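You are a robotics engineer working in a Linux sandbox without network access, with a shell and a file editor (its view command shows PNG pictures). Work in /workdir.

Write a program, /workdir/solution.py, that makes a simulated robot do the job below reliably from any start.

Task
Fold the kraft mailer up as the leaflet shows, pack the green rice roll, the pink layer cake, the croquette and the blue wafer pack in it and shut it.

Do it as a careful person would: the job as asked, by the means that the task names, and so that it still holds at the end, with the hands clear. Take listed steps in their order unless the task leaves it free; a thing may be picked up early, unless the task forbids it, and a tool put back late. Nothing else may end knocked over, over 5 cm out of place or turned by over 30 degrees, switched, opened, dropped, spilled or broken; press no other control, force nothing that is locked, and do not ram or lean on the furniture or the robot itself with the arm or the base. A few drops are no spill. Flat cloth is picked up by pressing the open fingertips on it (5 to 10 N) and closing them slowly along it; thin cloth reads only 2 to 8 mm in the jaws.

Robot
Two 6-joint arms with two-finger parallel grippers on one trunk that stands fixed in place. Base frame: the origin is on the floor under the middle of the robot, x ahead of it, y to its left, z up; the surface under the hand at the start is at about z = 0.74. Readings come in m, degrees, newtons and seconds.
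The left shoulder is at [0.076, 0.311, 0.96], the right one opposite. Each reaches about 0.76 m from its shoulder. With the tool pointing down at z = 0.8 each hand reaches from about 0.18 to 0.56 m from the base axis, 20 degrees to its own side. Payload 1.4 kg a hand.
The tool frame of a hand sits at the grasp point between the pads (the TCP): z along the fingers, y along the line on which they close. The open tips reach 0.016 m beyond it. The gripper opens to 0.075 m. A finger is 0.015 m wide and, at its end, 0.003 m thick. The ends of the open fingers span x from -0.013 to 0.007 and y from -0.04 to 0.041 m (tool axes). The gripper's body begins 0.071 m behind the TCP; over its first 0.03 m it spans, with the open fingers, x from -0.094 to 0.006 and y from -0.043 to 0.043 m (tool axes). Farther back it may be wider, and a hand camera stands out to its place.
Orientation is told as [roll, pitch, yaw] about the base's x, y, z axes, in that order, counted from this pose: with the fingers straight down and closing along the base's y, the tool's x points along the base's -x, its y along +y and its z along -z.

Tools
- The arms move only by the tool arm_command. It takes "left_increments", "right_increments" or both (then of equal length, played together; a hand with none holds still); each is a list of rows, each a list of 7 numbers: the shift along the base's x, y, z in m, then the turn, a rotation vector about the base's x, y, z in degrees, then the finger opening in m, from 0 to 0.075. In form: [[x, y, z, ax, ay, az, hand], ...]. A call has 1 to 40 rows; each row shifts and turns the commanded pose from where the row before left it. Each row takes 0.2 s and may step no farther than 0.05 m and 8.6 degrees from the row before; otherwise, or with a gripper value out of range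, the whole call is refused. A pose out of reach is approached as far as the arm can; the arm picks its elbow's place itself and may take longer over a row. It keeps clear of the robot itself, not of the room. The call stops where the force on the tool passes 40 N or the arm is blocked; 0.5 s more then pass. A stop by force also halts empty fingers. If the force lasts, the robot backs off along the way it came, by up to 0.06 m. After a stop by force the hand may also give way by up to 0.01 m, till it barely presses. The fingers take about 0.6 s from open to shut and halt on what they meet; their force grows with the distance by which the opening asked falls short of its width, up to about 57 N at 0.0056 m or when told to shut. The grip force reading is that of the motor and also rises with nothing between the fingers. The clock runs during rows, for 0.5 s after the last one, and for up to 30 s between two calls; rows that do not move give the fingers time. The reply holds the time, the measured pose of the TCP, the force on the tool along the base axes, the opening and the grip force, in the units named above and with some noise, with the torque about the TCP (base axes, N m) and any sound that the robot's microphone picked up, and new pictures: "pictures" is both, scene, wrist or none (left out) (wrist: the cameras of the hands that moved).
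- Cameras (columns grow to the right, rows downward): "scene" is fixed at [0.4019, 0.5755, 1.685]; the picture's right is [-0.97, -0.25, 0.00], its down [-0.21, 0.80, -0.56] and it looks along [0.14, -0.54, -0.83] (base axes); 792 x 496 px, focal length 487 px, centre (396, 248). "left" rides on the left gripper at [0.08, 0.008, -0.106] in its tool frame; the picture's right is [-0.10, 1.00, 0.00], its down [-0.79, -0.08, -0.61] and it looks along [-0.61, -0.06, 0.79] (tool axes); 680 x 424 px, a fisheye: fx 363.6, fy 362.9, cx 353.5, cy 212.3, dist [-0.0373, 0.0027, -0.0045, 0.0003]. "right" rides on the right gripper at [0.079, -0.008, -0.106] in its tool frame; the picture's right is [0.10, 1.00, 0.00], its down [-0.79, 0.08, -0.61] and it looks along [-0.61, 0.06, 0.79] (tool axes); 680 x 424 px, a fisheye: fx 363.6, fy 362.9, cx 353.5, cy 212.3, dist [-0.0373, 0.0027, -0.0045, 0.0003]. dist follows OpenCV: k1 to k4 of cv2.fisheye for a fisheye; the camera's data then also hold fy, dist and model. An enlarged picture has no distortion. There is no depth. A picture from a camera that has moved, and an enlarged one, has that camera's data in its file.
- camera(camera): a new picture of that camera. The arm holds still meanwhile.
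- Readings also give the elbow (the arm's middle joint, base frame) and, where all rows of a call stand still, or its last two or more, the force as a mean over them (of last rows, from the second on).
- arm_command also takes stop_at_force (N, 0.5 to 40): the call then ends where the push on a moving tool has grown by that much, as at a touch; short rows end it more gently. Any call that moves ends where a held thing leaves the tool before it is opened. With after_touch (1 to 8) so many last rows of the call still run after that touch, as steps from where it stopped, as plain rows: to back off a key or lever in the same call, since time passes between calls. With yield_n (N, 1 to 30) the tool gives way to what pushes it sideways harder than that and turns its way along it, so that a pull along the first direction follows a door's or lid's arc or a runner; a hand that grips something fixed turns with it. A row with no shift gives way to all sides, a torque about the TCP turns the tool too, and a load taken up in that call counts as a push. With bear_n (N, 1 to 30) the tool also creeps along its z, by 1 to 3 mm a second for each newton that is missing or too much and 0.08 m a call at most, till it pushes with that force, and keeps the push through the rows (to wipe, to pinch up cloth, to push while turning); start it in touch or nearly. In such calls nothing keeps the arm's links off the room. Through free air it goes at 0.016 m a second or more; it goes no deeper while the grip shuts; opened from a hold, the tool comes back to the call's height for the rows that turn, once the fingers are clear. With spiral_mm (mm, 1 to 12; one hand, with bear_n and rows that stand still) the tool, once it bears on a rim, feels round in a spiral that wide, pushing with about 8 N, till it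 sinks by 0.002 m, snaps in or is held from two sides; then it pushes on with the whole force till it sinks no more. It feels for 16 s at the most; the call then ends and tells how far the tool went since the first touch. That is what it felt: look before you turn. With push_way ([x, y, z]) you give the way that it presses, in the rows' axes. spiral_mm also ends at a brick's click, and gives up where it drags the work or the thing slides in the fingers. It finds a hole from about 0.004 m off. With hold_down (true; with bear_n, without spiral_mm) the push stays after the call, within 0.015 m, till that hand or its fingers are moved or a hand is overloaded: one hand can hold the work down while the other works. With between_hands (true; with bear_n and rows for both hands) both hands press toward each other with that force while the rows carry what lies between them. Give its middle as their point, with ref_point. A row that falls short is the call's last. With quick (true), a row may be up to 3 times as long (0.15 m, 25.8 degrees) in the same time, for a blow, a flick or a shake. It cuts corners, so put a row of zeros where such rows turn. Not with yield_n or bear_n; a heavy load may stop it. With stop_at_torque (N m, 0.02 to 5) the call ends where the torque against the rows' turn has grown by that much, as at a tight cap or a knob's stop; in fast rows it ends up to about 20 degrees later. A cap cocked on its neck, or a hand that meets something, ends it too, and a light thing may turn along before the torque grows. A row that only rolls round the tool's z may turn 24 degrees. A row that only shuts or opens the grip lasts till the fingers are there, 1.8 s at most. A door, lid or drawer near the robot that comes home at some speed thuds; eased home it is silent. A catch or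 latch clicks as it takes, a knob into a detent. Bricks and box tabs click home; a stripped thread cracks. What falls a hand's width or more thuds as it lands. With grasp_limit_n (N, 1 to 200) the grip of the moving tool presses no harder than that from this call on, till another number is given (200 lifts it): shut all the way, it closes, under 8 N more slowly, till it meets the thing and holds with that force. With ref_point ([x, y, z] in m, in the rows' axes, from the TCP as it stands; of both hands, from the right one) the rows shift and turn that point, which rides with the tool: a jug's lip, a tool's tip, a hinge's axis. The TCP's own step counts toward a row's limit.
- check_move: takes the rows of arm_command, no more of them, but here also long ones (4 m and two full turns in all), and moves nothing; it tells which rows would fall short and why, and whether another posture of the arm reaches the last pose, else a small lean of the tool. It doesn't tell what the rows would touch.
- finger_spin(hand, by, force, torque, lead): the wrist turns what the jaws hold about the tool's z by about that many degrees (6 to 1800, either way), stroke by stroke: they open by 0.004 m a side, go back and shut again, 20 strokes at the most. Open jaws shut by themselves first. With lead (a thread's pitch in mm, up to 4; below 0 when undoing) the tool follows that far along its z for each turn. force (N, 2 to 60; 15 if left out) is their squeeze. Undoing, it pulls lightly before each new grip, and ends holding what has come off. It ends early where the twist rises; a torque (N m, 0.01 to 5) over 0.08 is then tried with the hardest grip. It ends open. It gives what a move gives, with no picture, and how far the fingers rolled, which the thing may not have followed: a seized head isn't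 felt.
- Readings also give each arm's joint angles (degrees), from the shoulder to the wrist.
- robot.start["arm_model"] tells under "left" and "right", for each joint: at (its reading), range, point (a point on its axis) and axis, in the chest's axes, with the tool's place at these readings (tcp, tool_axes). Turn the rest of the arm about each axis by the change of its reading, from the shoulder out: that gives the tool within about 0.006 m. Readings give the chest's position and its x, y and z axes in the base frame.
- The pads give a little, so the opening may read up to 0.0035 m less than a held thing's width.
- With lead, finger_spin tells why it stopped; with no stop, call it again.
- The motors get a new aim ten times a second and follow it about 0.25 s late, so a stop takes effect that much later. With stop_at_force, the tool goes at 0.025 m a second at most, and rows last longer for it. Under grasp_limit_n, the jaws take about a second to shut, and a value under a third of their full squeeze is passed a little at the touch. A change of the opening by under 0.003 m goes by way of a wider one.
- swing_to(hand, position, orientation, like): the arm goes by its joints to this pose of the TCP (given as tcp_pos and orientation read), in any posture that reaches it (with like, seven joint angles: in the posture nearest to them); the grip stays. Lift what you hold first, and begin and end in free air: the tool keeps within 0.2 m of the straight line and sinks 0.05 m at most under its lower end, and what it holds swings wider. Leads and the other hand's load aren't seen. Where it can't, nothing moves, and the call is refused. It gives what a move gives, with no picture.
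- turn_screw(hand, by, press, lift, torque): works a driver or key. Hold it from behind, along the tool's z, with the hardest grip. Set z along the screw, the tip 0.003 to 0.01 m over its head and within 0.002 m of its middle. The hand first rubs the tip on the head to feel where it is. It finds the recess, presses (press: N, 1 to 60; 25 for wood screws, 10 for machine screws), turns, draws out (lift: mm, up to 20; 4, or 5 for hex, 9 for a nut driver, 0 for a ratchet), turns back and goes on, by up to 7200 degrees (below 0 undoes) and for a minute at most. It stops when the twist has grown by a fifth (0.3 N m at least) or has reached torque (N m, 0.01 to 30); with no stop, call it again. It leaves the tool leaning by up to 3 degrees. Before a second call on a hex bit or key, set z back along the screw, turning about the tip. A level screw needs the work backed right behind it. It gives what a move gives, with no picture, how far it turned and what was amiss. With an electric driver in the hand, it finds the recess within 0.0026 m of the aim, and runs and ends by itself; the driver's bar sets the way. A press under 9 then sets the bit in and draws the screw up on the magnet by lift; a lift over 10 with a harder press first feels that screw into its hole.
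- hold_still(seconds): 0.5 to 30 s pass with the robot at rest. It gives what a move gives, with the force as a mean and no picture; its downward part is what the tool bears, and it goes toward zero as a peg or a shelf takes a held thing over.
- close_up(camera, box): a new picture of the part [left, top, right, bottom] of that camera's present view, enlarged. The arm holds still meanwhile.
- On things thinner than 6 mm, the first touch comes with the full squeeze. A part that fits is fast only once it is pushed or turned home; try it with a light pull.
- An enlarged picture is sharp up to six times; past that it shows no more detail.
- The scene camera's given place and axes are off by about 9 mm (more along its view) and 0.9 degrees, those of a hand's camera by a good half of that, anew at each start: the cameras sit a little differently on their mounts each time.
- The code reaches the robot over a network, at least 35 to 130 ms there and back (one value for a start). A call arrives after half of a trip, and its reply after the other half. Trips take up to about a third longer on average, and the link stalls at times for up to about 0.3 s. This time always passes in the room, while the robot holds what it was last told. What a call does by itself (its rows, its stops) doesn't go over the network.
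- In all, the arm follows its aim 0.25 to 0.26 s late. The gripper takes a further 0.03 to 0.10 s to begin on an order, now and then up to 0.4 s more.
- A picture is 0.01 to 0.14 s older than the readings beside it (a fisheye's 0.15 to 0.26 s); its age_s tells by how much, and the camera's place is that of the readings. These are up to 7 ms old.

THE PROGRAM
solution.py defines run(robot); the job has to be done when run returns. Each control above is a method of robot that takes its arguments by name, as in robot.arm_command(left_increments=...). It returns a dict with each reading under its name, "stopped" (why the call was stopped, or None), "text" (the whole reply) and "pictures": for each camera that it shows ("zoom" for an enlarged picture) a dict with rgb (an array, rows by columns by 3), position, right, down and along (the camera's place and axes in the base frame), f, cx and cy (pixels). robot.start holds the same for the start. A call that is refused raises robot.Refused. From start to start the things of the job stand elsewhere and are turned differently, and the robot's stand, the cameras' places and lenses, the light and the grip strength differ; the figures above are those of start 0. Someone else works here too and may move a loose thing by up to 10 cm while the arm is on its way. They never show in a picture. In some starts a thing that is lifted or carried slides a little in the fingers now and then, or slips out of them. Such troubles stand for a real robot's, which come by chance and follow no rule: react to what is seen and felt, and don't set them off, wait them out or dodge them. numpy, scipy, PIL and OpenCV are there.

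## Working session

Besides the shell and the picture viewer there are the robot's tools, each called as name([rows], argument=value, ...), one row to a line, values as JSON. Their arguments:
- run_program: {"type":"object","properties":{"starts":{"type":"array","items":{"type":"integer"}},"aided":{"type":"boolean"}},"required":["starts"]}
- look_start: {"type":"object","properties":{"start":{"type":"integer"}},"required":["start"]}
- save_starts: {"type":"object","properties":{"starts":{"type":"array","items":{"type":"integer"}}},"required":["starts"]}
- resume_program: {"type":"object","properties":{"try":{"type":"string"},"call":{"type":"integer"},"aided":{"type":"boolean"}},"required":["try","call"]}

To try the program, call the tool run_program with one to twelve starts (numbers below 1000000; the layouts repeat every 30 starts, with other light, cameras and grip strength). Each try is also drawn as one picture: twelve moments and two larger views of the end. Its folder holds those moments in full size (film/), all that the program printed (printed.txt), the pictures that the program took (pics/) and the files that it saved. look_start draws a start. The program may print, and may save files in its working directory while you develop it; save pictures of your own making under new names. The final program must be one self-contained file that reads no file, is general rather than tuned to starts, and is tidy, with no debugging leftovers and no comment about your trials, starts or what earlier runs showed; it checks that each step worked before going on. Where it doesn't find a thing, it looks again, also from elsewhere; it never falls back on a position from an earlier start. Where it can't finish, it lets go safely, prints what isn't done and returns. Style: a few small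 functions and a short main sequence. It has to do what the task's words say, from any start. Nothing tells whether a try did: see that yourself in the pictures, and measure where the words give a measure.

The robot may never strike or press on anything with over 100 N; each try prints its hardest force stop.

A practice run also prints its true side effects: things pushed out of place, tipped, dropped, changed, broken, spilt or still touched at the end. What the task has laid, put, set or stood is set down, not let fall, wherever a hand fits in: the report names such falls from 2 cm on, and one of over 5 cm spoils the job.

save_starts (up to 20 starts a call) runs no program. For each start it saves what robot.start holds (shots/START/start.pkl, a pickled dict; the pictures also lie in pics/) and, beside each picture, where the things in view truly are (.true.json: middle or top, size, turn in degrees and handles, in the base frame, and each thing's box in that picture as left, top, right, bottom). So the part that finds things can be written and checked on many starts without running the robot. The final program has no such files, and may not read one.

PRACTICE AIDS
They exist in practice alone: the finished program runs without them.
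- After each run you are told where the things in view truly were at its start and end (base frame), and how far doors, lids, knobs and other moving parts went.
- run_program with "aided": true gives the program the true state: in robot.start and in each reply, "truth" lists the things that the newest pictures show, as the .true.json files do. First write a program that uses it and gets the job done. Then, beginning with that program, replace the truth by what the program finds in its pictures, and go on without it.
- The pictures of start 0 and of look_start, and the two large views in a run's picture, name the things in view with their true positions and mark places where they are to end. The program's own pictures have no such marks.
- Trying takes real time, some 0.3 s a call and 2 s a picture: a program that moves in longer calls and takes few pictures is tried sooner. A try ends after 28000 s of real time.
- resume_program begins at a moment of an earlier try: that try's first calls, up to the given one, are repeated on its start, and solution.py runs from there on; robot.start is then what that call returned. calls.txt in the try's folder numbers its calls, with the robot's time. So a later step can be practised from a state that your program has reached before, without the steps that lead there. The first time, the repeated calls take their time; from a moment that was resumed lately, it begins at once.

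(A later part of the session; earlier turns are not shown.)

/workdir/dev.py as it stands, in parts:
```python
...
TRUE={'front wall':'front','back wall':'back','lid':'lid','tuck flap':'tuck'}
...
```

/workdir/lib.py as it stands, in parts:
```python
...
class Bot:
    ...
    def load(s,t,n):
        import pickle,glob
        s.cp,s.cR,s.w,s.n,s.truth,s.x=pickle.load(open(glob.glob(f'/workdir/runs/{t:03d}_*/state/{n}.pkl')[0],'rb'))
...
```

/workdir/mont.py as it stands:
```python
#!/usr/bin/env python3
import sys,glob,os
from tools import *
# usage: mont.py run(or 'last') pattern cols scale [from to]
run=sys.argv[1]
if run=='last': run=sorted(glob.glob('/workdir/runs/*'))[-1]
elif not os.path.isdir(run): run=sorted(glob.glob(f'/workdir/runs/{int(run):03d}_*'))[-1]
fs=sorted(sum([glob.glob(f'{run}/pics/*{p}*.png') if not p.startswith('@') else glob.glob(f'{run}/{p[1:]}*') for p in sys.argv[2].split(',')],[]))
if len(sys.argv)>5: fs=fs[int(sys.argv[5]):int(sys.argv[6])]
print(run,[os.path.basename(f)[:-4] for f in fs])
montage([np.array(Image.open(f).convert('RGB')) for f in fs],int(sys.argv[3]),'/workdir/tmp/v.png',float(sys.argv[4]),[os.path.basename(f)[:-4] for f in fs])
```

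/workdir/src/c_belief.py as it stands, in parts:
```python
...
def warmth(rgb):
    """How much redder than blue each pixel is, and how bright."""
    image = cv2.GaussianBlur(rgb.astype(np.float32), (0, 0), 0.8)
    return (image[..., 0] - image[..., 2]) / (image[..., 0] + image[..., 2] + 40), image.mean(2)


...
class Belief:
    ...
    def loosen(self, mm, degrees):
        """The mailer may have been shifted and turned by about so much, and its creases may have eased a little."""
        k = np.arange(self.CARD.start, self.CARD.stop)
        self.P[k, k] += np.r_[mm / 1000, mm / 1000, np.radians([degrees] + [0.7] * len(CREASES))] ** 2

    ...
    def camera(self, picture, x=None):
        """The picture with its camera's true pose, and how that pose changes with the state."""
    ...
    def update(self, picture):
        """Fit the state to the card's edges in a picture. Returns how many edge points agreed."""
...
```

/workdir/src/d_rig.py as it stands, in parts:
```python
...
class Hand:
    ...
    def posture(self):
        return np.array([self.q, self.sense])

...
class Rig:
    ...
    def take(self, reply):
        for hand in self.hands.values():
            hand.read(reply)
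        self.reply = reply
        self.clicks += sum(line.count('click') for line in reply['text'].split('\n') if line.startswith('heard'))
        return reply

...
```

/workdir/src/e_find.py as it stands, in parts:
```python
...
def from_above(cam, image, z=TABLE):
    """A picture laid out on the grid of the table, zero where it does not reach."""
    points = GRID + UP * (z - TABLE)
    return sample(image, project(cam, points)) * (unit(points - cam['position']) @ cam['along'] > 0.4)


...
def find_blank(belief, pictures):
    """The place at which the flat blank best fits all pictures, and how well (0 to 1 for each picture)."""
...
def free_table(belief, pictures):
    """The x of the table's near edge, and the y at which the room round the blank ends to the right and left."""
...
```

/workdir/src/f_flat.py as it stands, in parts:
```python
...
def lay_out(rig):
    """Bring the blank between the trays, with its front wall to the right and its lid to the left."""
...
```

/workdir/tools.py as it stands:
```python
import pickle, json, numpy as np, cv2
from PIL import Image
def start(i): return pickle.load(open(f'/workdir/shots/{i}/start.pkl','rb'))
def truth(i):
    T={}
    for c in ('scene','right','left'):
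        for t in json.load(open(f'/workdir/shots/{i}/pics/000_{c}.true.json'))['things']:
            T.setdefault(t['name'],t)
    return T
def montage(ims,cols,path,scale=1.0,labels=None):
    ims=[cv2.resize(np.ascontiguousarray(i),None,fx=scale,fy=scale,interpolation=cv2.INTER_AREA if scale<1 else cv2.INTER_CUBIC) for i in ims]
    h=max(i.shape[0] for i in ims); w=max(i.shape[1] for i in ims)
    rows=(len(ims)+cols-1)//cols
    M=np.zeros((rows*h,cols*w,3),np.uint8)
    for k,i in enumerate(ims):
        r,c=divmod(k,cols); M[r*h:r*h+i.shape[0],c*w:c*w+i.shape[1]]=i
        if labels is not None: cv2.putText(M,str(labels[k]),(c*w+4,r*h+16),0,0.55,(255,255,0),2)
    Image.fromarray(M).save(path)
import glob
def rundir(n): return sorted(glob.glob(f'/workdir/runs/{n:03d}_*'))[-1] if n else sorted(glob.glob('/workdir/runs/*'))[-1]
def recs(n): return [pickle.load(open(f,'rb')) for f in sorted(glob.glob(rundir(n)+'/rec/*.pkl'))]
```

```bash
cd /workdir; cut -c1-200 runs/072_start3/log.txt | sed 's/np.float64//g; s/array//g'
```

```text
== lay_out 0
4 l 231/283 E(342,69,-62) T-E(6,3,-3)
4 r 182/285 E(341,71,-62) T-E(7,1,-3)
4 s 282/283 E(347,72,-64) T-E(1,-0,-1)
survey 0.5061211
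table 0.164 -0.116 0.312 0.098
off [-17.4   1.8   0. ] 64.4
12 l 172/282 E(357,49,-37) T-E(-1,1,-1)
12 r 128/282 E(357,51,-37) T-E(-1,-1,-1)
12 s 250/283 E(357,51,-37) T-E(-1,-1,-1)
survey 0.56537664
off [-10.7 -27.6   0. ] 37.4
20 l 139/280 E(372,1,-13) T-E(-1,0,-1)
20 r 194/285 E(372,1,-14) T-E(-1,0,-0)
20 s 233/282 E(372,1,-14) T-E(-1,-0,-0)
survey 0.5810389
off [-5.1 12.4  0. ] 13.6
28 l 137/280 E(372,10,-8) T-E(-2,-0,-1)
28 r 194/283 E(371,10,-8) T-E(-1,-0,-1)
28 s 234/281 E(372,10,-8) T-E(-2,-0,-1)
survey 0.6115268
off [0.3 2.1 0. ] 8.2
36 l 138/280 E(372,10,-8) T-E(-1,-0,-1)
36 r 183/284 E(372,11,-8) T-E(-1,-1,-1)
36 s 233/281 E(372,11,-8) T-E(-1,-1,-1)
survey 0.6028394
off [0.3 2.  0. ] 7.9
44 l 135/280 E(372,10,-8) T-E(-1,-0,-0)
44 r 195/285 E(372,10,-8) T-E(-1,-0,-0)
44 s 235/281 E(372,10,-8) T-E(-1,-0,-0)
survey 0.6062495
off [0.2 2.1 0. ] 7.7
52 l 153/280 E(372,11,-7) T-E(-1,-1,-1)
52 r 197/284 E(372,10,-7) T-E(-1,-0,-1)
52 s 236/281 E(372,10,-7) T-E(-1,-0,-1)
survey 0.61783665
off [0.6 2.3 0. ] 7.4
60 l 143/280 E(372,10,-7) T-E(-1,-0,-1)
60 r 196/285 E(372,10,-7) T-E(-1,-0,-1)
60 s 236/281 E(372,10,-7) T-E(-1,-0,-1)
survey 0.60573
off [0.6 2.2 0. ] 7.4
68 l 145/280 E(372,10,-7) T-E(-1,0,-1)
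68 r 189/284 E(372,10,-7) T-E(-1,0,-1)
68 s 235/281 E(372,10,-7) T-E(-1,0,-1)
survey 0.6146987
off [0.6 2.5 0. ] 7.3
76 l 142/279 E(372,11,-7) T-E(-1,-1,-1)
76 r 199/284 E(372,11,-7) T-E(-1,-1,-1)
76 s 235/281 E(372,11,-7) T-E(-1,-1,-1)
survey 0.61231726
off [0.6 1.8 0. ] 7.3
84 l 153/279 E(373,11,-7) T-E(-2,-1,-1)
84 r 198/284 E(373,11,-7) T-E(-2,-1,-1)
84 s 237/281 E(373,11,-7) T-E(-2,-1,-1)
survey 0.6136237
off [0.4 1.6 0. ] 7.3
92 l 150/279 E(373,11,-7) T-E(-2,-1,-1)
92 r 200/285 E(373,11,-7) T-E(-2,-1,-1)
92 s 238/281 E(373,11,-7) T-E(-2,-1,-1)
survey 0.6064822
off [0.7 1.5 0. ] 6.9
== crease_front 92
97 r 147/285 E(374,6,-7) T-E(-1,-1,-1)
scoop 38
scoop 3
105 r 89/158 E(373,9,-8) T-E(-1,0,-1) front 37/37
== raise_back 107
113 l 118/162 E(371,12,-7) T-E(4,3,-1) front 32/37
scoop 0
119 l 118/165 E(370,12,-8) T-E(6,2,-0) back 14/12
  MISS 119 left 0.004 [-20.  57.  67.  88.  43. -42.]
  ! 120  the right forearm leant on something, up to 4 N
121 peek E(370,12,-8) T-E(6,2,-0) back 148/12 lid -13/-0 beL -20/-0 beR -20/1 | tip [-5. 11. 29.] aim [ 0. 14. 12.] F [-7.  5. 13.]
  ! 122  the right forearm leant on something, up to 6 N
126 l 44/235 E(372,14,-8) T-E(4,-0,-0) back 72/73 lid 0/-4 beL -7/-6 beR -7/-6
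127 r 42/150 E(373,14,-7) T-E(3,-0,-1)
== turn_round 127
134 l 92/287 E(434,100,-75) T-E(2,-7,-1) front 90/89 back 66/69
136 r 58/123 E(442,101,-73) T-E(22,-9,-2) front 52/63 back 63/67
137 l 15/285 E(446,99,-73) T-E(18,-7,-2) front 52/62
144 r 226/352 E(421,94,-90) T-E(4,-5,-1) front 89/90
== raise_front 144
150 peek E(421,94,-90) T-E(4,-5,-1) front 155/90 feL -41/1 feR -41/1 | tip [-69.  -9.  26.] aim [-66.   5.  25.] F [ -3. -10.  25.]
152 l 144/215 E(417,93,-90) T-E(8,-4,-1) front 81/82 feL -23/-22 feR -23/-24
157 peek E(417,93,-90) T-E(8,-4,-1) front 159/90 feL -60/-22 feR -60/-24 | tip [-68.  -1.  25.] aim [-66.   5.  25.] F [-2. -8. 23.]
159 l 96/213 E(417,93,-90) T-E(8,-4,-1) front 88/88 feL -29/-27 feR -29/-29
== right_ears 164
165 r 174/303 E(418,96,-90) T-E(7,-6,-2)
168 peek E(418,96,-90) T-E(7,-3,0) back 60/64 beR 166/-5 | tip [50. 58. 22.] aim [51. 58. 18.] F [ 3. -6.  2.]
170 r 156/316 E(419,99,-89) T-E(5,-6,-2) beR 85/84
173 peek E(419,99,-89) T-E(3,-7,-3) feR 172/-28 | tip [ 49. -49.  26.] aim [ 51. -45.  27.] F [-1.  5. -0.]
175 r 130/272 E(418,99,-91) T-E(4,-7,-1) feR 90/84
== left_ears 177
178 l 150/269 E(417,101,-90) T-E(5,-9,-1)
179 r 131/276 E(417,100,-90) T-E(5,-8,-1) feR 90/82
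184 l 161/309 E(414,99,-91) T-E(4,-8,-1) feR 90/82
  MISS 184 left 0.015 [ -10.   21.  112.   36.   58. -118.]
  MISS 185 left 0.006 [  -2.   34.  122.    5.   49. -118.]
187 peek E(414,99,-91) T-E(7,-13,-3) front 91/90 back 50/59 beL 165/-6 feR 90/82 | tip [-49.  59.  21.] aim [-51.  60.  18.] F [-2. -5.  0.]
  MISS 187 left 0.012 [  -4.   25.  127.   10.   49. -118.]
189 l 121/247 E(416,96,-92) T-E(4,-10,-2) beL 85/86 feR 90/82
  MISS 189 left 0.022 [  -9.   15.  125.   29.   51. -118.]
192 peek E(416,96,-92) T-E(4,-9,-1) feL 172/-27 feR 90/82 | tip [-46. -53.  27.] aim [-51. -44.  27.] F [-1.  3. -1.]
194 l 108/237 E(415,95,-92) T-E(5,-8,-1) feL 90/84 feR 90/82
== right_wall 194
201 r 172/304 E(414,92,-92) T-E(4,-5,-1) back 89/90 beL 90/90 feR 90/82
  ! 206 stopped in row 22 (right hand): the held thing left the tool; the commanded pose is now the measured one stopped in row 22 (right hand): the held thing left the tool; the commanded pose is now
210 peek E(414,92,-92) T-E(7,-3,-1) feR 90/82 beR 90/85 oR 90/90 tR 86/90 iR 94/90 | tip [ 83. -14.   8.] aim [ 89. -15.  10.] F [-2. -0. 12.] 0.0064 0
  ! 213  heard: click, click
214 peek E(414,92,-92) T-E(4,-8,-1) feR 90/82 | tip [ 87. -18.   7.] aim [ 89. -15.  10.] F [ 4. -4. 17.] 0.0059 2
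== left_wall 217
218 l 142/303 E(414,90,-91) T-E(2,-10,-2) tilt1 feL 86/84 beL 84/90 feR 90/82 tR 89/90 iR 92/90
  ! 223 stopped in row 22 (left hand): the held thing left the tool; the commanded pose is now the measured one stopped in row 22 (left hand): the held thing left the tool; the commanded pose is now t
  ! 226  heard: click, click
227 peek E(414,90,-91) T-E(4,-10,-3) feL 90/84 beL 90/90 oL 90/90 tL 88/90 iL 92/90 feR 90/82 | tip [-84. -14.   7.] aim [-89. -15.  10.] F [ 3. -2. 14.] 0.0067 2
232 l 145/314 E(412,90,-93) T-E(5,-8,-0) feR 90/82
233 r 150/264 E(413,91,-93) T-E(4,-9,-0)
234 s 240/298 E(414,90,-93) T-E(3,-8,-0)
== pack 234
pick green rice roll 0.06 (([424.2, 485. , 753.5]), -21, (0.91)) [0.44, 0.473, 0.754] 158.0
pick green rice roll 0.026 (([423.3, 486. , 753.5]), -21, (0.89)) [0.44, 0.473, 0.754] 158.0
246 l 102/233 E(411,86,-92) T-E(6,-4,-1)
held green rice roll 102 0.0275 (([ 7.8, -2.8,  6.5]), 87, (0.98))
252 l 133/280 E(415,84,-93) T-E(6,-5,-2)
packed green rice roll (([-43.9,  21.4,  12. ]), -89, (0.92))
pick blue wafer pack 0.06 (([ 381.5, -353.5,  753.5]), -33, (0.92)) [0.375, -0.362, 0.753] 146.0
pick blue wafer pack 0.026 (([ 382. , -356. ,  753.5]), -33, (0.92)) [0.375, -0.362, 0.753] 146.0
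265 r 125/256 E(420,86,-93) T-E(1,-7,-2)
held blue wafer pack 125 0.0317 (([-4.2, -3.3,  6.5]), 84, (0.93))
271 r 113/233 E(422,88,-93) T-E(1,-7,-2)
packed blue wafer pack (([35.8, 26.2, 12. ]), 88, (0.86))
pick pink layer cake 0.06 (([391.4, 412.2, 753.5]), -29, (0.91)) [0.406, 0.401, 0.754] 150.0
pick pink layer cake 0.026 (([391.4, 412.3, 753.5]), -29, (0.88)) [0.406, 0.401, 0.754] 150.0
284 l 106/179 E(419,88,-93) T-E(4,-7,-2)
held pink layer cake 106 0.0315 (([ 5.1, -1.7,  6.5]), 81, (0.81))
290 l 118/186 E(421,84,-90) T-E(4,-7,-2)
packed pink layer cake (([-43.2, -17.6,  12. ]), 90, (0.94))
pick croquette 0.06 (([ 432. , -294.4,  753.5]), -43, (0.97)) [0.427, -0.301, 0.754] 137.0
pick croquette 0.026 (([ 432.8, -294.8,  753.5]), -43, (0.97)) [0.427, -0.301, 0.754] 137.0
  MISS 301 right 0.037 [ 49.  70.  25.  84.  90. -41.]
303 r 50/116 E(424,84,-90) T-E(1,-7,-2)
held croquette 50 0.0266 (([-8.8,  0.7,  6.5]), 90, (0.83))
  MISS 303 right 0.004 [ 49.  77.  15.  88.  90. -41.]
  MISS 307 right 0.021 [ 49.  72.  22.  85.  90. -41.]
309 r 71/136 E(419,84,-90) T-E(3,-7,-1) front 87/89
packed croquette (([ 35.3, -20. ,  12. ]), -90, (0.92))
== right_wing 310
311 l 104/274 E(419,86,-90) T-E(3,-9,-1)
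312 r 149/269 E(420,88,-90) T-E(2,-11,-1)
316 r 152/273 E(420,89,-90) T-E(1,-12,-2) tilt1
  MISS 318 right 0.005 [ 17.  43.  94.  22.  38. 118.]
  MISS 319 right 0.023 [ 21.  46.  89.  20.  39. 118.]
  MISS 320 left 0.010 [  -7.   44.   59.   88.   36. -101.]
== left_wing 321
322 l 127/202 E(417,93,-90) T-E(1,-7,-2) wR 172/172
325 peek E(417,93,-90) T-E(-1,-6,-0) wL 108/102 | tip [-84.  26. 136.] aim [-80.  23. 136.] F [-2.  3. -0.]
  MISS 325 right 0.022 [ 21.  43.  95.  13.  41. 118.]
== tuck_in 327
329 l 196/316 E(410,96,-93) T-E(9,-10,-0) tilt1 lid 43/44
330 r 133/191 E(413,94,-93) T-E(6,-8,-0) tilt1
345 peek E(413,94,-93) T-E(6,-10,-1) tilt1 lid 46/46 tuck 118/114 wL 88/88 | tip [ -8. -35. 113.] aim [ -5. -33. 114.] F [ 1. -1.  2.] [ 0.  -0.7  4.1]
347 peek E(413,94,-93) T-E(3,-8,-0) tilt1 lid 52/52 | tip [-12. -41. 104.] aim [ -5. -39. 104.] F [-1. -1.  5.] [ 0.  -0.8  4.4]
349 peek E(413,94,-93) T-E(1,-7,-0) tilt1 lid 58/58 tuck 122/111 | tip [-12. -44.  94.] aim [ -5. -44.  94.] F [-2. -0.  2.] [ 0.  -0.8  4.5]
351 peek E(413,94,-93) T-E(-1,-7,-0) tilt1 lid 64/64 tuck 127/108 | tip [-12. -47.  84.] aim [ -5. -48.  83.] F [-3. -3.  2.] [ 0.  -0.4  4.3]
353 peek E(413,94,-93) T-E(-3,-7,1) tilt1 lid 72/72 tuck 125/103 | tip [-12. -51.  70.] aim [ -5. -53.  68.] F [-1. -0.  2.] [ 0.  -0.   3.9]
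== shut_lid 354
356 l 123/153 E(409,93,-91) T-E(4,-8,-2) tuck 98/101
359 peek E(409,93,-91) T-E(4,-8,-2) wR 139/172 | tip [-16. -14.  89.] aim [-15.  -9.  91.] F [1. 4. 3.]
362 r 173/247 E(409,97,-92) T-E(4,-12,-1) wR 103/100
367 l 83/233 E(410,97,-91) T-E(3,-12,-2) lid 81/90 tuck 95/88
368 r 152/237 E(408,97,-91) T-E(5,-12,-2) lid 81/90 tuck 95/88
369 s 194/254 E(409,96,-91) T-E(4,-11,-2) lid 81/90 tuck 95/88
== end 369
```

```bash
cd /workdir; ls runs/072_start0/ov | tr '\n' ' '; python3 mont.py runs/072_start0 @ov/011,@ov/012,@ov/0138 3 0.75; python3 - <<'E'
import pickle,glob
from dev import TRUE
for f in sorted(glob.glob('/workdir/runs/072_start0/rec/*.pkl')):
    r=pickle.load(open(f,'rb'))
    if r['call']=='camera' and int(f[-8:-4])>55:
        t={TRUE.get(x['name'].replace('kraft mailer ','')):x.get('now') for x in r['truth']}; print(f[-7:-4],t.get('back'),end='; ')
E
```

```text
0004_left.jpg 0004_right.jpg 0004_scene.jpg 0012_left.jpg 0012_right.jpg 0012_scene.jpg 0020_left.jpg 0020_right.jpg 0020_scene.jpg 0025_right.jpg 0033_right.jpg 0041_left.jpg 0047_left.jpg 0048_left.jpg 0054_left.jpg 0056_peek.jpg 0061_left.jpg 0062_right.jpg 0069_left.jpg 0071_right.jpg 0072_left.jpg 0079_right.jpg 0085_peek.jpg 0087_left.jpg 0093_right.jpg 0096_peek.jpg 0098_right.jpg 0101_peek.jpg 0103_right.jpg 0106_left.jpg 0107_right.jpg 0112_left.jpg 0115_peek.jpg 0117_left.jpg 0120_peek.jpg 0122_left.jpg 0129_right.jpg 0138_peek.jpg 0142_peek.jpg 0146_peek.jpg 0150_peek.jpg runs/072_start0 ['0112_left', '0115_peek', '0117_left', '0120_peek', '0122_left', '0129_right', '0138_peek']
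056 145.3; 061 69.9; 062 69.9; 069 64.8; 071 61.2; 072 61.2; 079 59.3; 085 59.5; 087 59.5; 093 59.5; 096 53.8; 098 None; 101 53.8; 103 None; 106 53.9; 107 53.9; 112 53.9; 115 28.4; 117 None; 120 None; 122 None; 129 67.4; 138 None; 142 None; 146 None; 150 None; 
```

View /workdir/tmp/v.png

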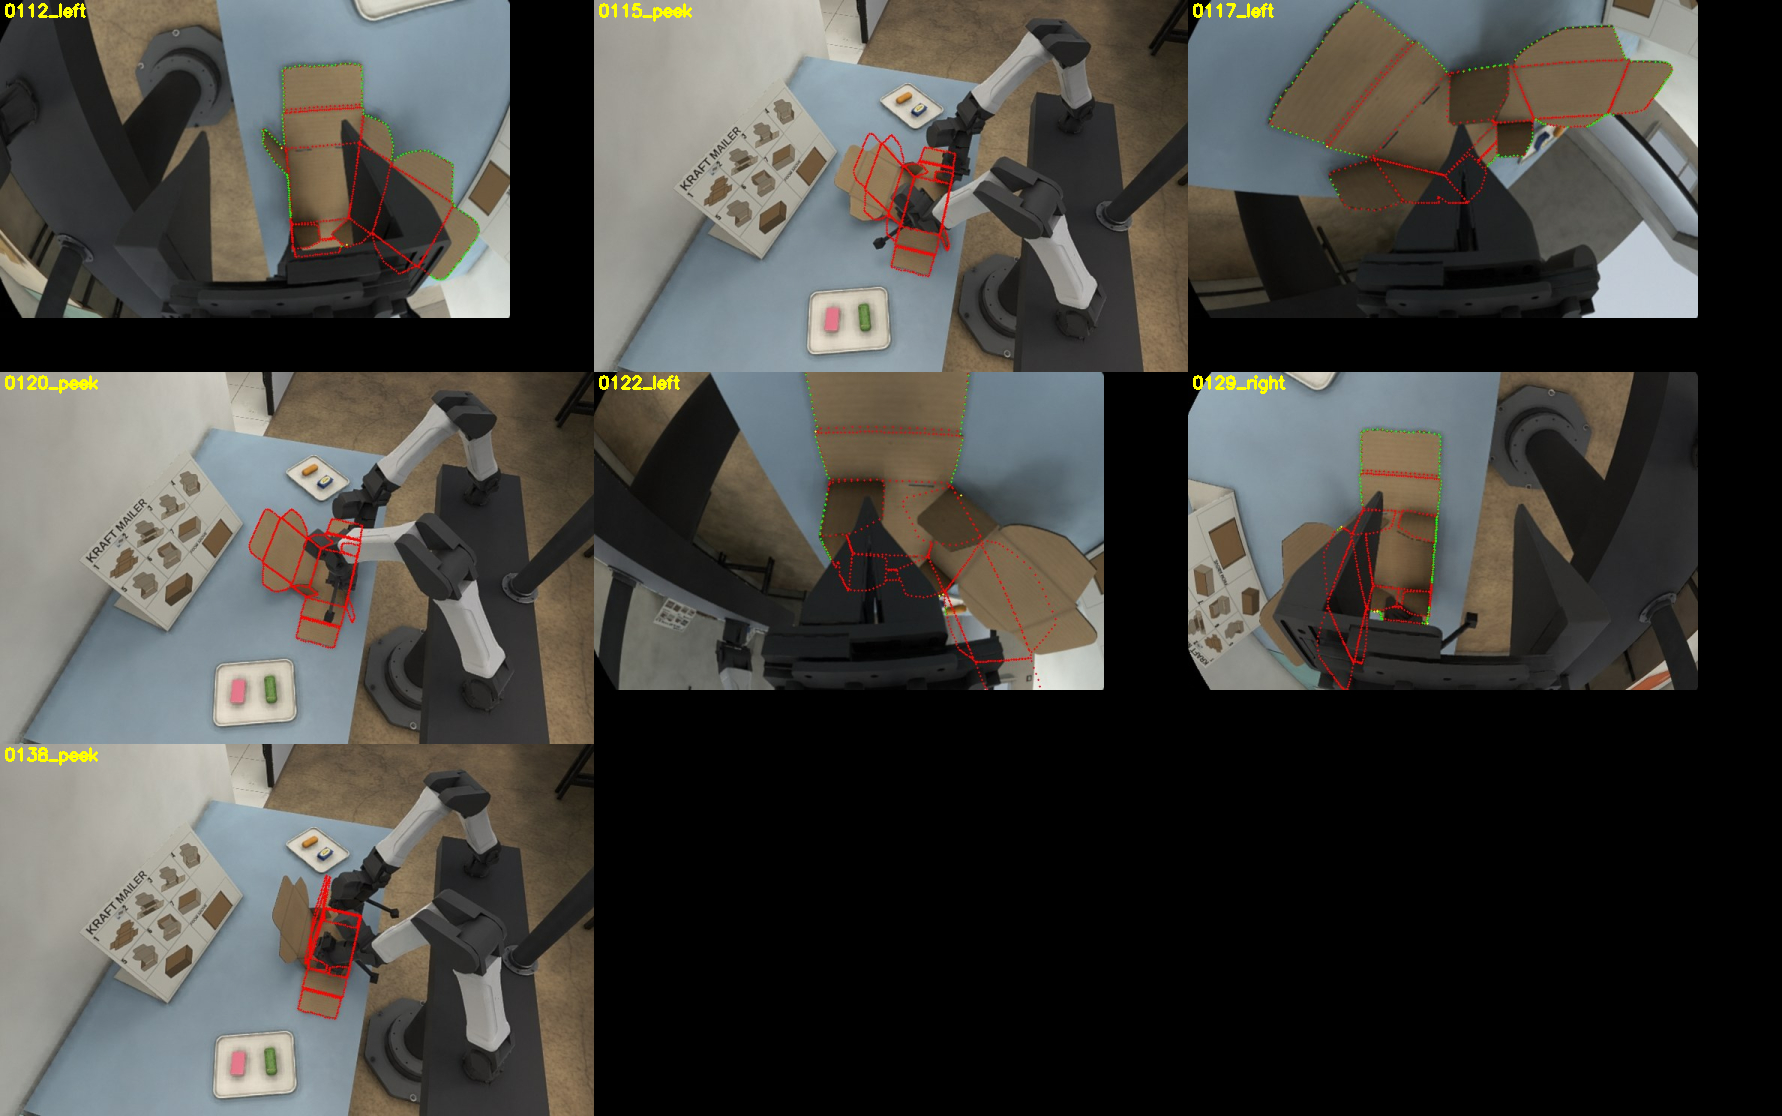

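```bash
cd /workdir; cat > t17.py <<'E'
from dev import *
from tools import *
import sys
d='/workdir/runs/072_start3'
rig,_,_=pickle.load(open(d+'/ck/lay_out.pkl','rb')); rig.take(pickle.load(open(d+'/rec/0001.pkl','rb')))
pics=[]
for n,c in ((2,'left'),(3,'right'),(4,'scene')):
    p=dict(pickle.load(open(d+f'/rec/{n:04d}.pkl','rb'))['pictures'][c],camera=c)
    if c in HANDS: p['posture']=rig.hands[c].posture()
    pics.append(p)
b=rig.belief; b.x[b.CARD][:3]=find_blank(b,pics)[0]; b.loosen(12,3)
for p in pics: b.update(p)
print(free_table(b,pics)); ims=[]
for p in pics:
    cam=b.camera(p)[0]; w,l=(from_above(cam,i) for i in warmth(p['rgb']))
    ims+= [np.dstack([from_above(cam,p['rgb'][...,k]) for k in range(3)]).astype(np.uint8)[::-1,::-1], cv2.applyColorMap(np.clip(128+w*700,0,255).astype(np.uint8),cv2.COLORMAP_JET)[::-1,::-1,::-1]]
montage(ims,2,'tmp/v.png',1.6)
E
python3 t17.py
```

```text
(np.float64(0.16000000000000006), np.float64(-0.10799999999999943), np.float64(0.31200000000000094))
```

View /workdir/tmp/v.png

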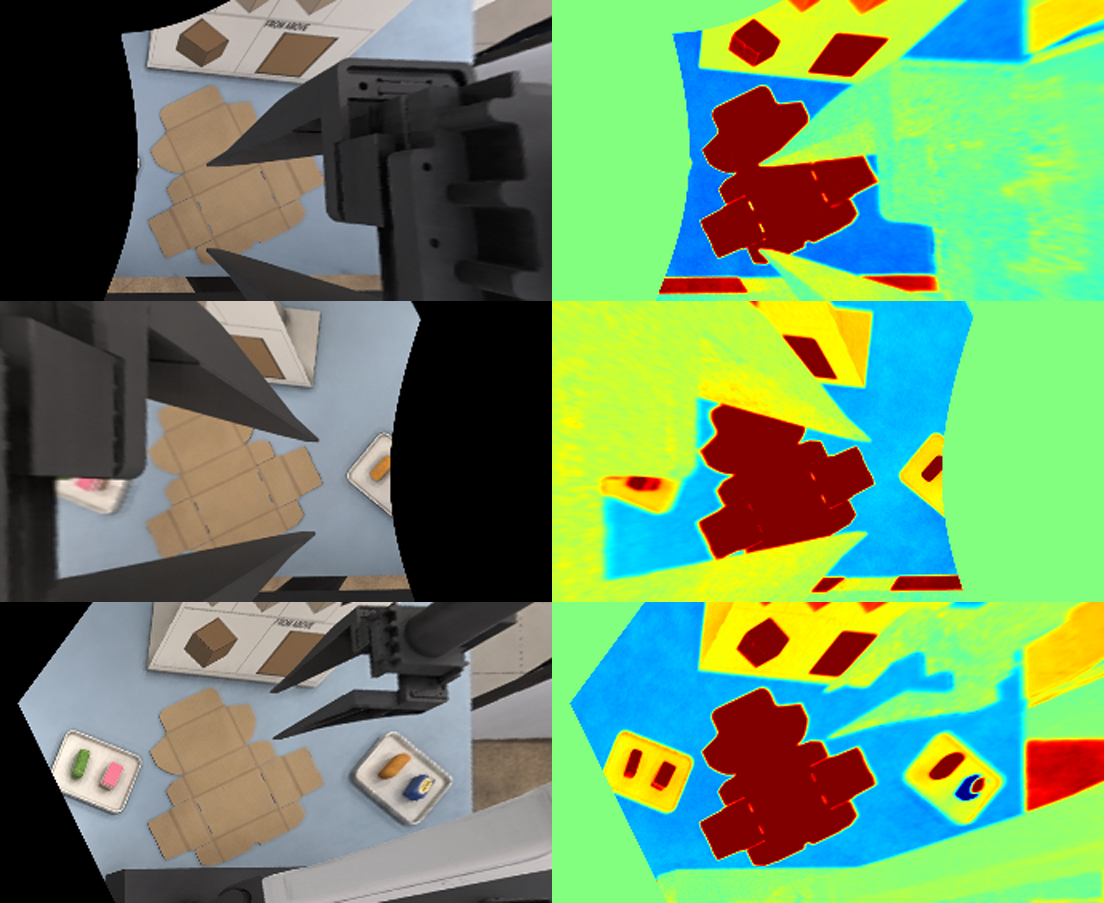

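```bash
cd /workdir; ls; wc -l src/*.py dev.py; cat src/a_geom.py src/b_card.py
```

```text
__pycache__
chk.py
dev.py
hist.py
kin.py
lib.py
mont.py
pics
rr.py
runs
shots
solution.py
src
start0
t1.py
t10.py
t11.py
t12.py
t13.py
t14.py
t15.py
t16.py
t17.py
t2.py
t3.py
t4.py
t5.py
t6.py
t7.py
t8.py
t9.py
tmp
tools.py
vis0.py
  134 src/a_geom.py
  135 src/b_card.py
  200 src/c_belief.py
  161 src/d_rig.py
   66 src/e_find.py
   59 src/f_flat.py
  219 src/g_walls.py
  130 src/h_sides.py
  192 src/i_pack.py
  122 src/j_lid.py
   26 src/k_main.py
  155 dev.py
 1599 total
"""Fold the kraft mailer, pack the four snacks in it and shut it.

Lengths on the mailer are in millimetres in its own frame: u along the front wall, v from the
front wall towards the lid, z up from the table. All else is in metres in the robot's base frame.
"""
import cv2
import numpy as np
from scipy.spatial.transform import Rotation

TABLE = 0.74
HANDS = ('left', 'right')
SIDE = {'left': 1, 'right': -1}
AHEAD, LEFT, UP = np.eye(3)
DOWN = np.diag([-1.0, 1.0, -1.0])
TIP = 0.016


class Failed(Exception):
    """A step could not be brought off."""


# ---------------------------------------------------------------- geometry

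def turn(vector):
    return Rotation.from_rotvec(np.asarray(vector, float)).as_matrix()


def spin(axis, degrees):
    axis = np.asarray(axis, float)
    return turn(axis / np.linalg.norm(axis) * np.radians(degrees))


def rotvec(matrix):
    return Rotation.from_matrix(matrix).as_rotvec()


def unit(v):
    v = np.asarray(v, float)
    return v / (np.linalg.norm(v, axis=-1, keepdims=True) + 1e-12)


def wrap(degrees):
    return (degrees + 180.0) % 360.0 - 180.0


def leaning(way, degrees):
    """The direction that leans from the vertical towards a level way by so much."""
    return UP * np.cos(np.radians(degrees)) + unit(way) * np.sin(np.radians(degrees))


def tool_axes(wrist, camera):
    """The tool's axes when, seen from the fingertips, the wrist and the hand camera lie in these directions."""
    z = -unit(wrist)
    x = unit(camera - (camera @ z) * z)
    return np.array([x, np.cross(z, x), z]).T


def project(cam, points):
    d = np.asarray(points) - cam['position']
    x, y, z = d @ cam['right'], d @ cam['down'], d @ cam['along']
    if cam.get('model') == 'fisheye':
        r = np.hypot(x, y) + 1e-12
        t = np.arctan2(r, z)
        scale = t * np.polyval([*cam['dist'][::-1], 1.0], np.minimum(t * t, 2.0)) / r
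    else:
        scale = 1.0 / np.maximum(z, 1e-3)
    return np.stack([cam['cx'] + cam['f'] * x * scale, cam['cy'] + cam.get('fy', cam['f']) * y * scale], -1)


def rays(cam, pixels):
    pixels = np.asarray(pixels, float)
    x = (pixels[..., 0] - cam['cx']) / cam['f']
    y = (pixels[..., 1] - cam['cy']) / cam.get('fy', cam['f'])
    z = np.ones_like(x)
    if cam.get('model') == 'fisheye':
        t = d = np.hypot(x, y) + 1e-12
        for _ in range(8):
            t = d / np.polyval([*cam['dist'][::-1], 1.0], t * t)
        x, y, z = x / d * np.sin(t), y / d * np.sin(t), np.cos(t)
    return unit(np.stack([x, y, z], -1) @ np.array([cam['right'], cam['down'], cam['along']]))


def on_plane(cam, pixels, z):
    d = rays(cam, pixels)
    return cam['position'] + d * ((z - cam['position'][2]) / np.minimum(d[..., 2:], -1e-3))


def sample(image, pixels):
    """Bilinear values of a picture at pixel places of any shape; zero outside it."""
    xy = np.asarray(pixels, np.float32)
    flat = xy.reshape(-1, 2) - 0.5
    flat = np.concatenate([flat, np.zeros((-len(flat) % 512 or 512, 2), np.float32)]).reshape(-1, 512, 2)
    values = cv2.remap(image, flat, None, cv2.INTER_LINEAR, borderMode=cv2.BORDER_CONSTANT)
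    return values.reshape((-1,) + image.shape[2:])[:xy.size // 2].reshape(xy.shape[:-1] + image.shape[2:])


class Chain:
    """The kinematics of one arm."""
    JOINTS = [0, 1, 3, 4, 5, 6]

    def __init__(self, model, chest):
        self.zero = np.radians(model['at'])[self.JOINTS]
        self.limits = np.radians(model['range'])[self.JOINTS]
        self.points = np.array(model['point'])[self.JOINTS] + chest
        self.axes = unit(np.array(model['axis'])[self.JOINTS])
        self.tcp = np.array(model['tcp']) + chest
        self.tool = Rotation.from_matrix(np.array(model['tool_axes']).T).as_matrix()

    def forward(self, q):
        """TCP, tool axes, and a point on and the direction of each joint's axis."""
        R, t, points, axes = np.eye(3), np.zeros(3), [], []
        for point, axis, r in zip(self.points, self.axes, turn(self.axes * (q - self.zero)[:, None])):
            points.append(R @ point + t)
            axes.append(R @ axis)
            t, R = R @ (point - r @ point) + t, R @ r
        return R @ self.tcp + t, R @ self.tool, np.array(points), np.array(axes)

    def jacobian(self, q, point):
        _, _, points, axes = self.forward(q)
        return np.vstack([np.cross(axes, point - points).T, axes.T])

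    def inverse(self, p, R, q):
        """Joint angles for a pose, searched from q, and by how far they miss it."""
        for _ in range(50):
            p0, R0, points, axes = self.forward(q)
            error = np.r_[p - p0, 0.2 * rotvec(R @ R0.T)]
            if np.linalg.norm(error) < 2e-5:
                break
            J = np.vstack([np.cross(axes, p0 - points).T, 0.2 * axes.T])
            step = np.linalg.solve(J.T @ J + 1e-4 * np.eye(6), J.T @ error)
            q = np.clip(q + step * min(1.0, 0.4 / (np.abs(step).max() + 1e-12)), *self.limits.T)
        return q, np.linalg.norm(error)


# ---------------------------------------------------------------- the mailer

def mirrored(half):
    return half + [(-u, v) for u, v in half[::-1] if u]


def die_cut():
    """Each panel's parent, a point on its crease, the way it points from there, and its outline."""
    panels = {
        'base': (None, (0, 0), (0, 1), mirrored([(91.7, -58), (91.7, 58)])),
        'front': ('base', (0, -58), (0, -1),
                  mirrored([(0, -108.5), (5, -109.5), (9.2, -113.6), (11, -118.9), (89.4, -118.9), (89.4, -58)])),
        'back': ('base', (0, 58), (0, 1), mirrored([(89.4, 58), (89.4, 120)])),
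        'lid': ('back', (0, 120), (0, 1), mirrored([(83.3, 120), (83.3, 233.8)])),
        'tuck': ('lid', (0, 233.8), (0, 1),
                 mirrored([(79.5, 233.8), (79.5, 267), (78, 276.5), (72.6, 284.6), (65.9, 289.1), (58.2, 290.7)])),
    }
    ear = [(89.4, 59.7), (139, 59.7), (142.8, 64), (142.8, 101.7), (118, 115.8), (89.4, 117.8)]
    for s, side in ((-1, 'L'), (1, 'R')):
        for name, parent, outline in (
                ('front ear', 'front', [(u, -v) for u, v in ear]),
                ('back ear', 'back', ear),
                ('outer', 'base', [(91.7, -58), (153.7, -58), (153.7, 58), (91.7, 58)]),
                ('top', 'outer ' + side, [(153.7, -55.5), (158.6, -55.3), (158.6, 55.3), (153.7, 55.5)]),
                ('inner', 'top ' + side, [(158.6, -55.3), (218.2, -52.3), (218.2, -41), (220.2, -40), (220.2, -21),
                                          (218.2, -20), (218.2, 20), (220.2, 21), (220.2, 40), (218.2, 41),
                                          (218.2, 52.3), (158.6, 55.3)]),
                ('wing', 'lid', [(83.3, 122.2), (92, 123.3), (100.4, 127), (110.2, 134), (121, 145.4),
                                 (129.2, 156.4), (137.3, 169.5), (137.3, 209.5), (83.3, 229.5)])):
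            panels[f'{name} {side}'] = (parent, (s * outline[0][0], 0), (s, 0), [(s * u, v) for u, v in outline])
    return panels


PANELS = die_cut()
NAMES = list(PANELS)
CREASES = NAMES[1:]
HALF_CARD = 0.0008
HUB = (0, 56)


def rim_samples(step=6.0):
    """Points along every panel's rim in the flat blank, their outward directions, and their panels."""
    points, normals, owners = [], [], []
    for k, (_, _, _, outline) in enumerate(PANELS.values()):
        corners = np.array(outline, float)
        sense = np.sign(cv2.contourArea(corners.astype(np.float32), True))
        for a, b in zip(corners, np.roll(corners, -1, 0)):
            n = int(np.linalg.norm(b - a) / step + 0.4)
            for i in range(n):
                points.append([*(a + (b - a) * (i + 0.5) / n), 0.0])
                normals.append(sense * unit([b[1] - a[1], a[0] - b[0], 0.0]))
                owners.append(k)
    return np.array(points) / 1000, np.array(normals), np.array(owners)


def panel_map():
    """The number of the panel at each half millimetre of the flat blank, or -1."""
    image = np.full((1200, 1200), -1, np.int16)
    for k, (_, _, _, outline) in enumerate(PANELS.values()):
        cv2.fillPoly(image, [np.round((np.array(outline) + 300) * 2).astype(np.int32)], k)
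    return image


def lineage():
    """Which creases carry which panels."""
    table = np.zeros((len(NAMES), len(CREASES)), bool)
    for k, name in enumerate(NAMES):
        while name != 'base':
            table[k, CREASES.index(name)] = True
            name = PANELS[name][0]
    return table


RIM, RIM_OUT, RIM_PANEL = rim_samples()
PANEL_MAP = panel_map()
CARRIES = lineage()


class Card:
    """The mailer at a given place (x, y, yaw) with given crease angles, in radians."""

    def __init__(self, state):
        self.origin = np.array([state[0], state[1], TABLE])
        self.yaw = np.degrees(state[2])
        self.axes = turn(UP * state[2])
        self.angle = dict(zip(CREASES, np.degrees(state[3:])))
        R, t, self.pivots, self.hinges = [self.axes], [self.origin + UP * HALF_CARD], [], []
        for name, angle in zip(CREASES, state[3:]):
            parent, point, way, _ = PANELS[name]
            k = NAMES.index(parent)
            point, axis = np.array([*point, 0.0]) / 1000, np.array([way[1], -way[0], 0.0])
            r = turn(axis * angle)
            self.pivots.append(R[k] @ point + t[k])
            self.hinges.append(R[k] @ axis)
            R.append(R[k] @ r)
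            t.append(self.pivots[-1] - R[-1] @ point)
        self.R, self.t = np.array(R), np.array(t)

    def at(self, u, v, z):
        return self.origin + self.axes @ np.array([u, v, z]) / 1000

    def way(self, u, v):
        return self.axes @ unit([u, v, 0])

    def local(self, point):
        return 1000 * (point - self.origin) @ self.axes

    def on(self, panel, u, v, lift=0.0):
        """Where a point of the flat blank now is; lift is towards the panel's inner face."""
        k = NAMES.index(panel)
        return self.R[k] @ np.array([u, v, lift]) / 1000 + self.t[k]

    def rim(self):
        R = self.R[RIM_PANEL]
        return (np.einsum('nij,nj->ni', R, RIM) + self.t[RIM_PANEL], np.einsum('nij,nj->ni', R, RIM_OUT), R[:, :, 2])

    def hit(self, eye, directions):
        """The first panel that each ray meets (-1 for none), and how far off."""
        eyes = np.einsum('kji,kj->ki', self.R, eye - self.t)
        d = np.einsum('kji,nj->kni', self.R, directions)
        reach = -eyes[:, None, 2] / np.where(np.abs(d[..., 2]) < 1e-9, 1e-9, d[..., 2])
        cell = np.clip((eyes[:, None, :2] + reach[..., None] * d[..., :2]) * 2000 + 600.5, 0, 1199).astype(int)
        inside = (PANEL_MAP[cell[..., 1], cell[..., 0]] == np.arange(len(NAMES))[:, None]) & (reach > 0)
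        reach = np.where(inside, reach, np.inf)
        return np.where(inside.any(0), reach.argmin(0), -1), reach.min(0)

    def motion(self, points, panels):
        """How points of the given panels move with the place and with each crease."""
        J = np.zeros((len(points), 3 + len(CREASES), 3))
        J[:, 0, 0] = J[:, 1, 1] = 1.0
        J[:, 2] = np.cross(UP, points - self.origin)
        J[:, 3:] = np.cross(self.hinges, points[:, None] - np.array(self.pivots)) * CARRIES[panels][..., None]
        return J
```

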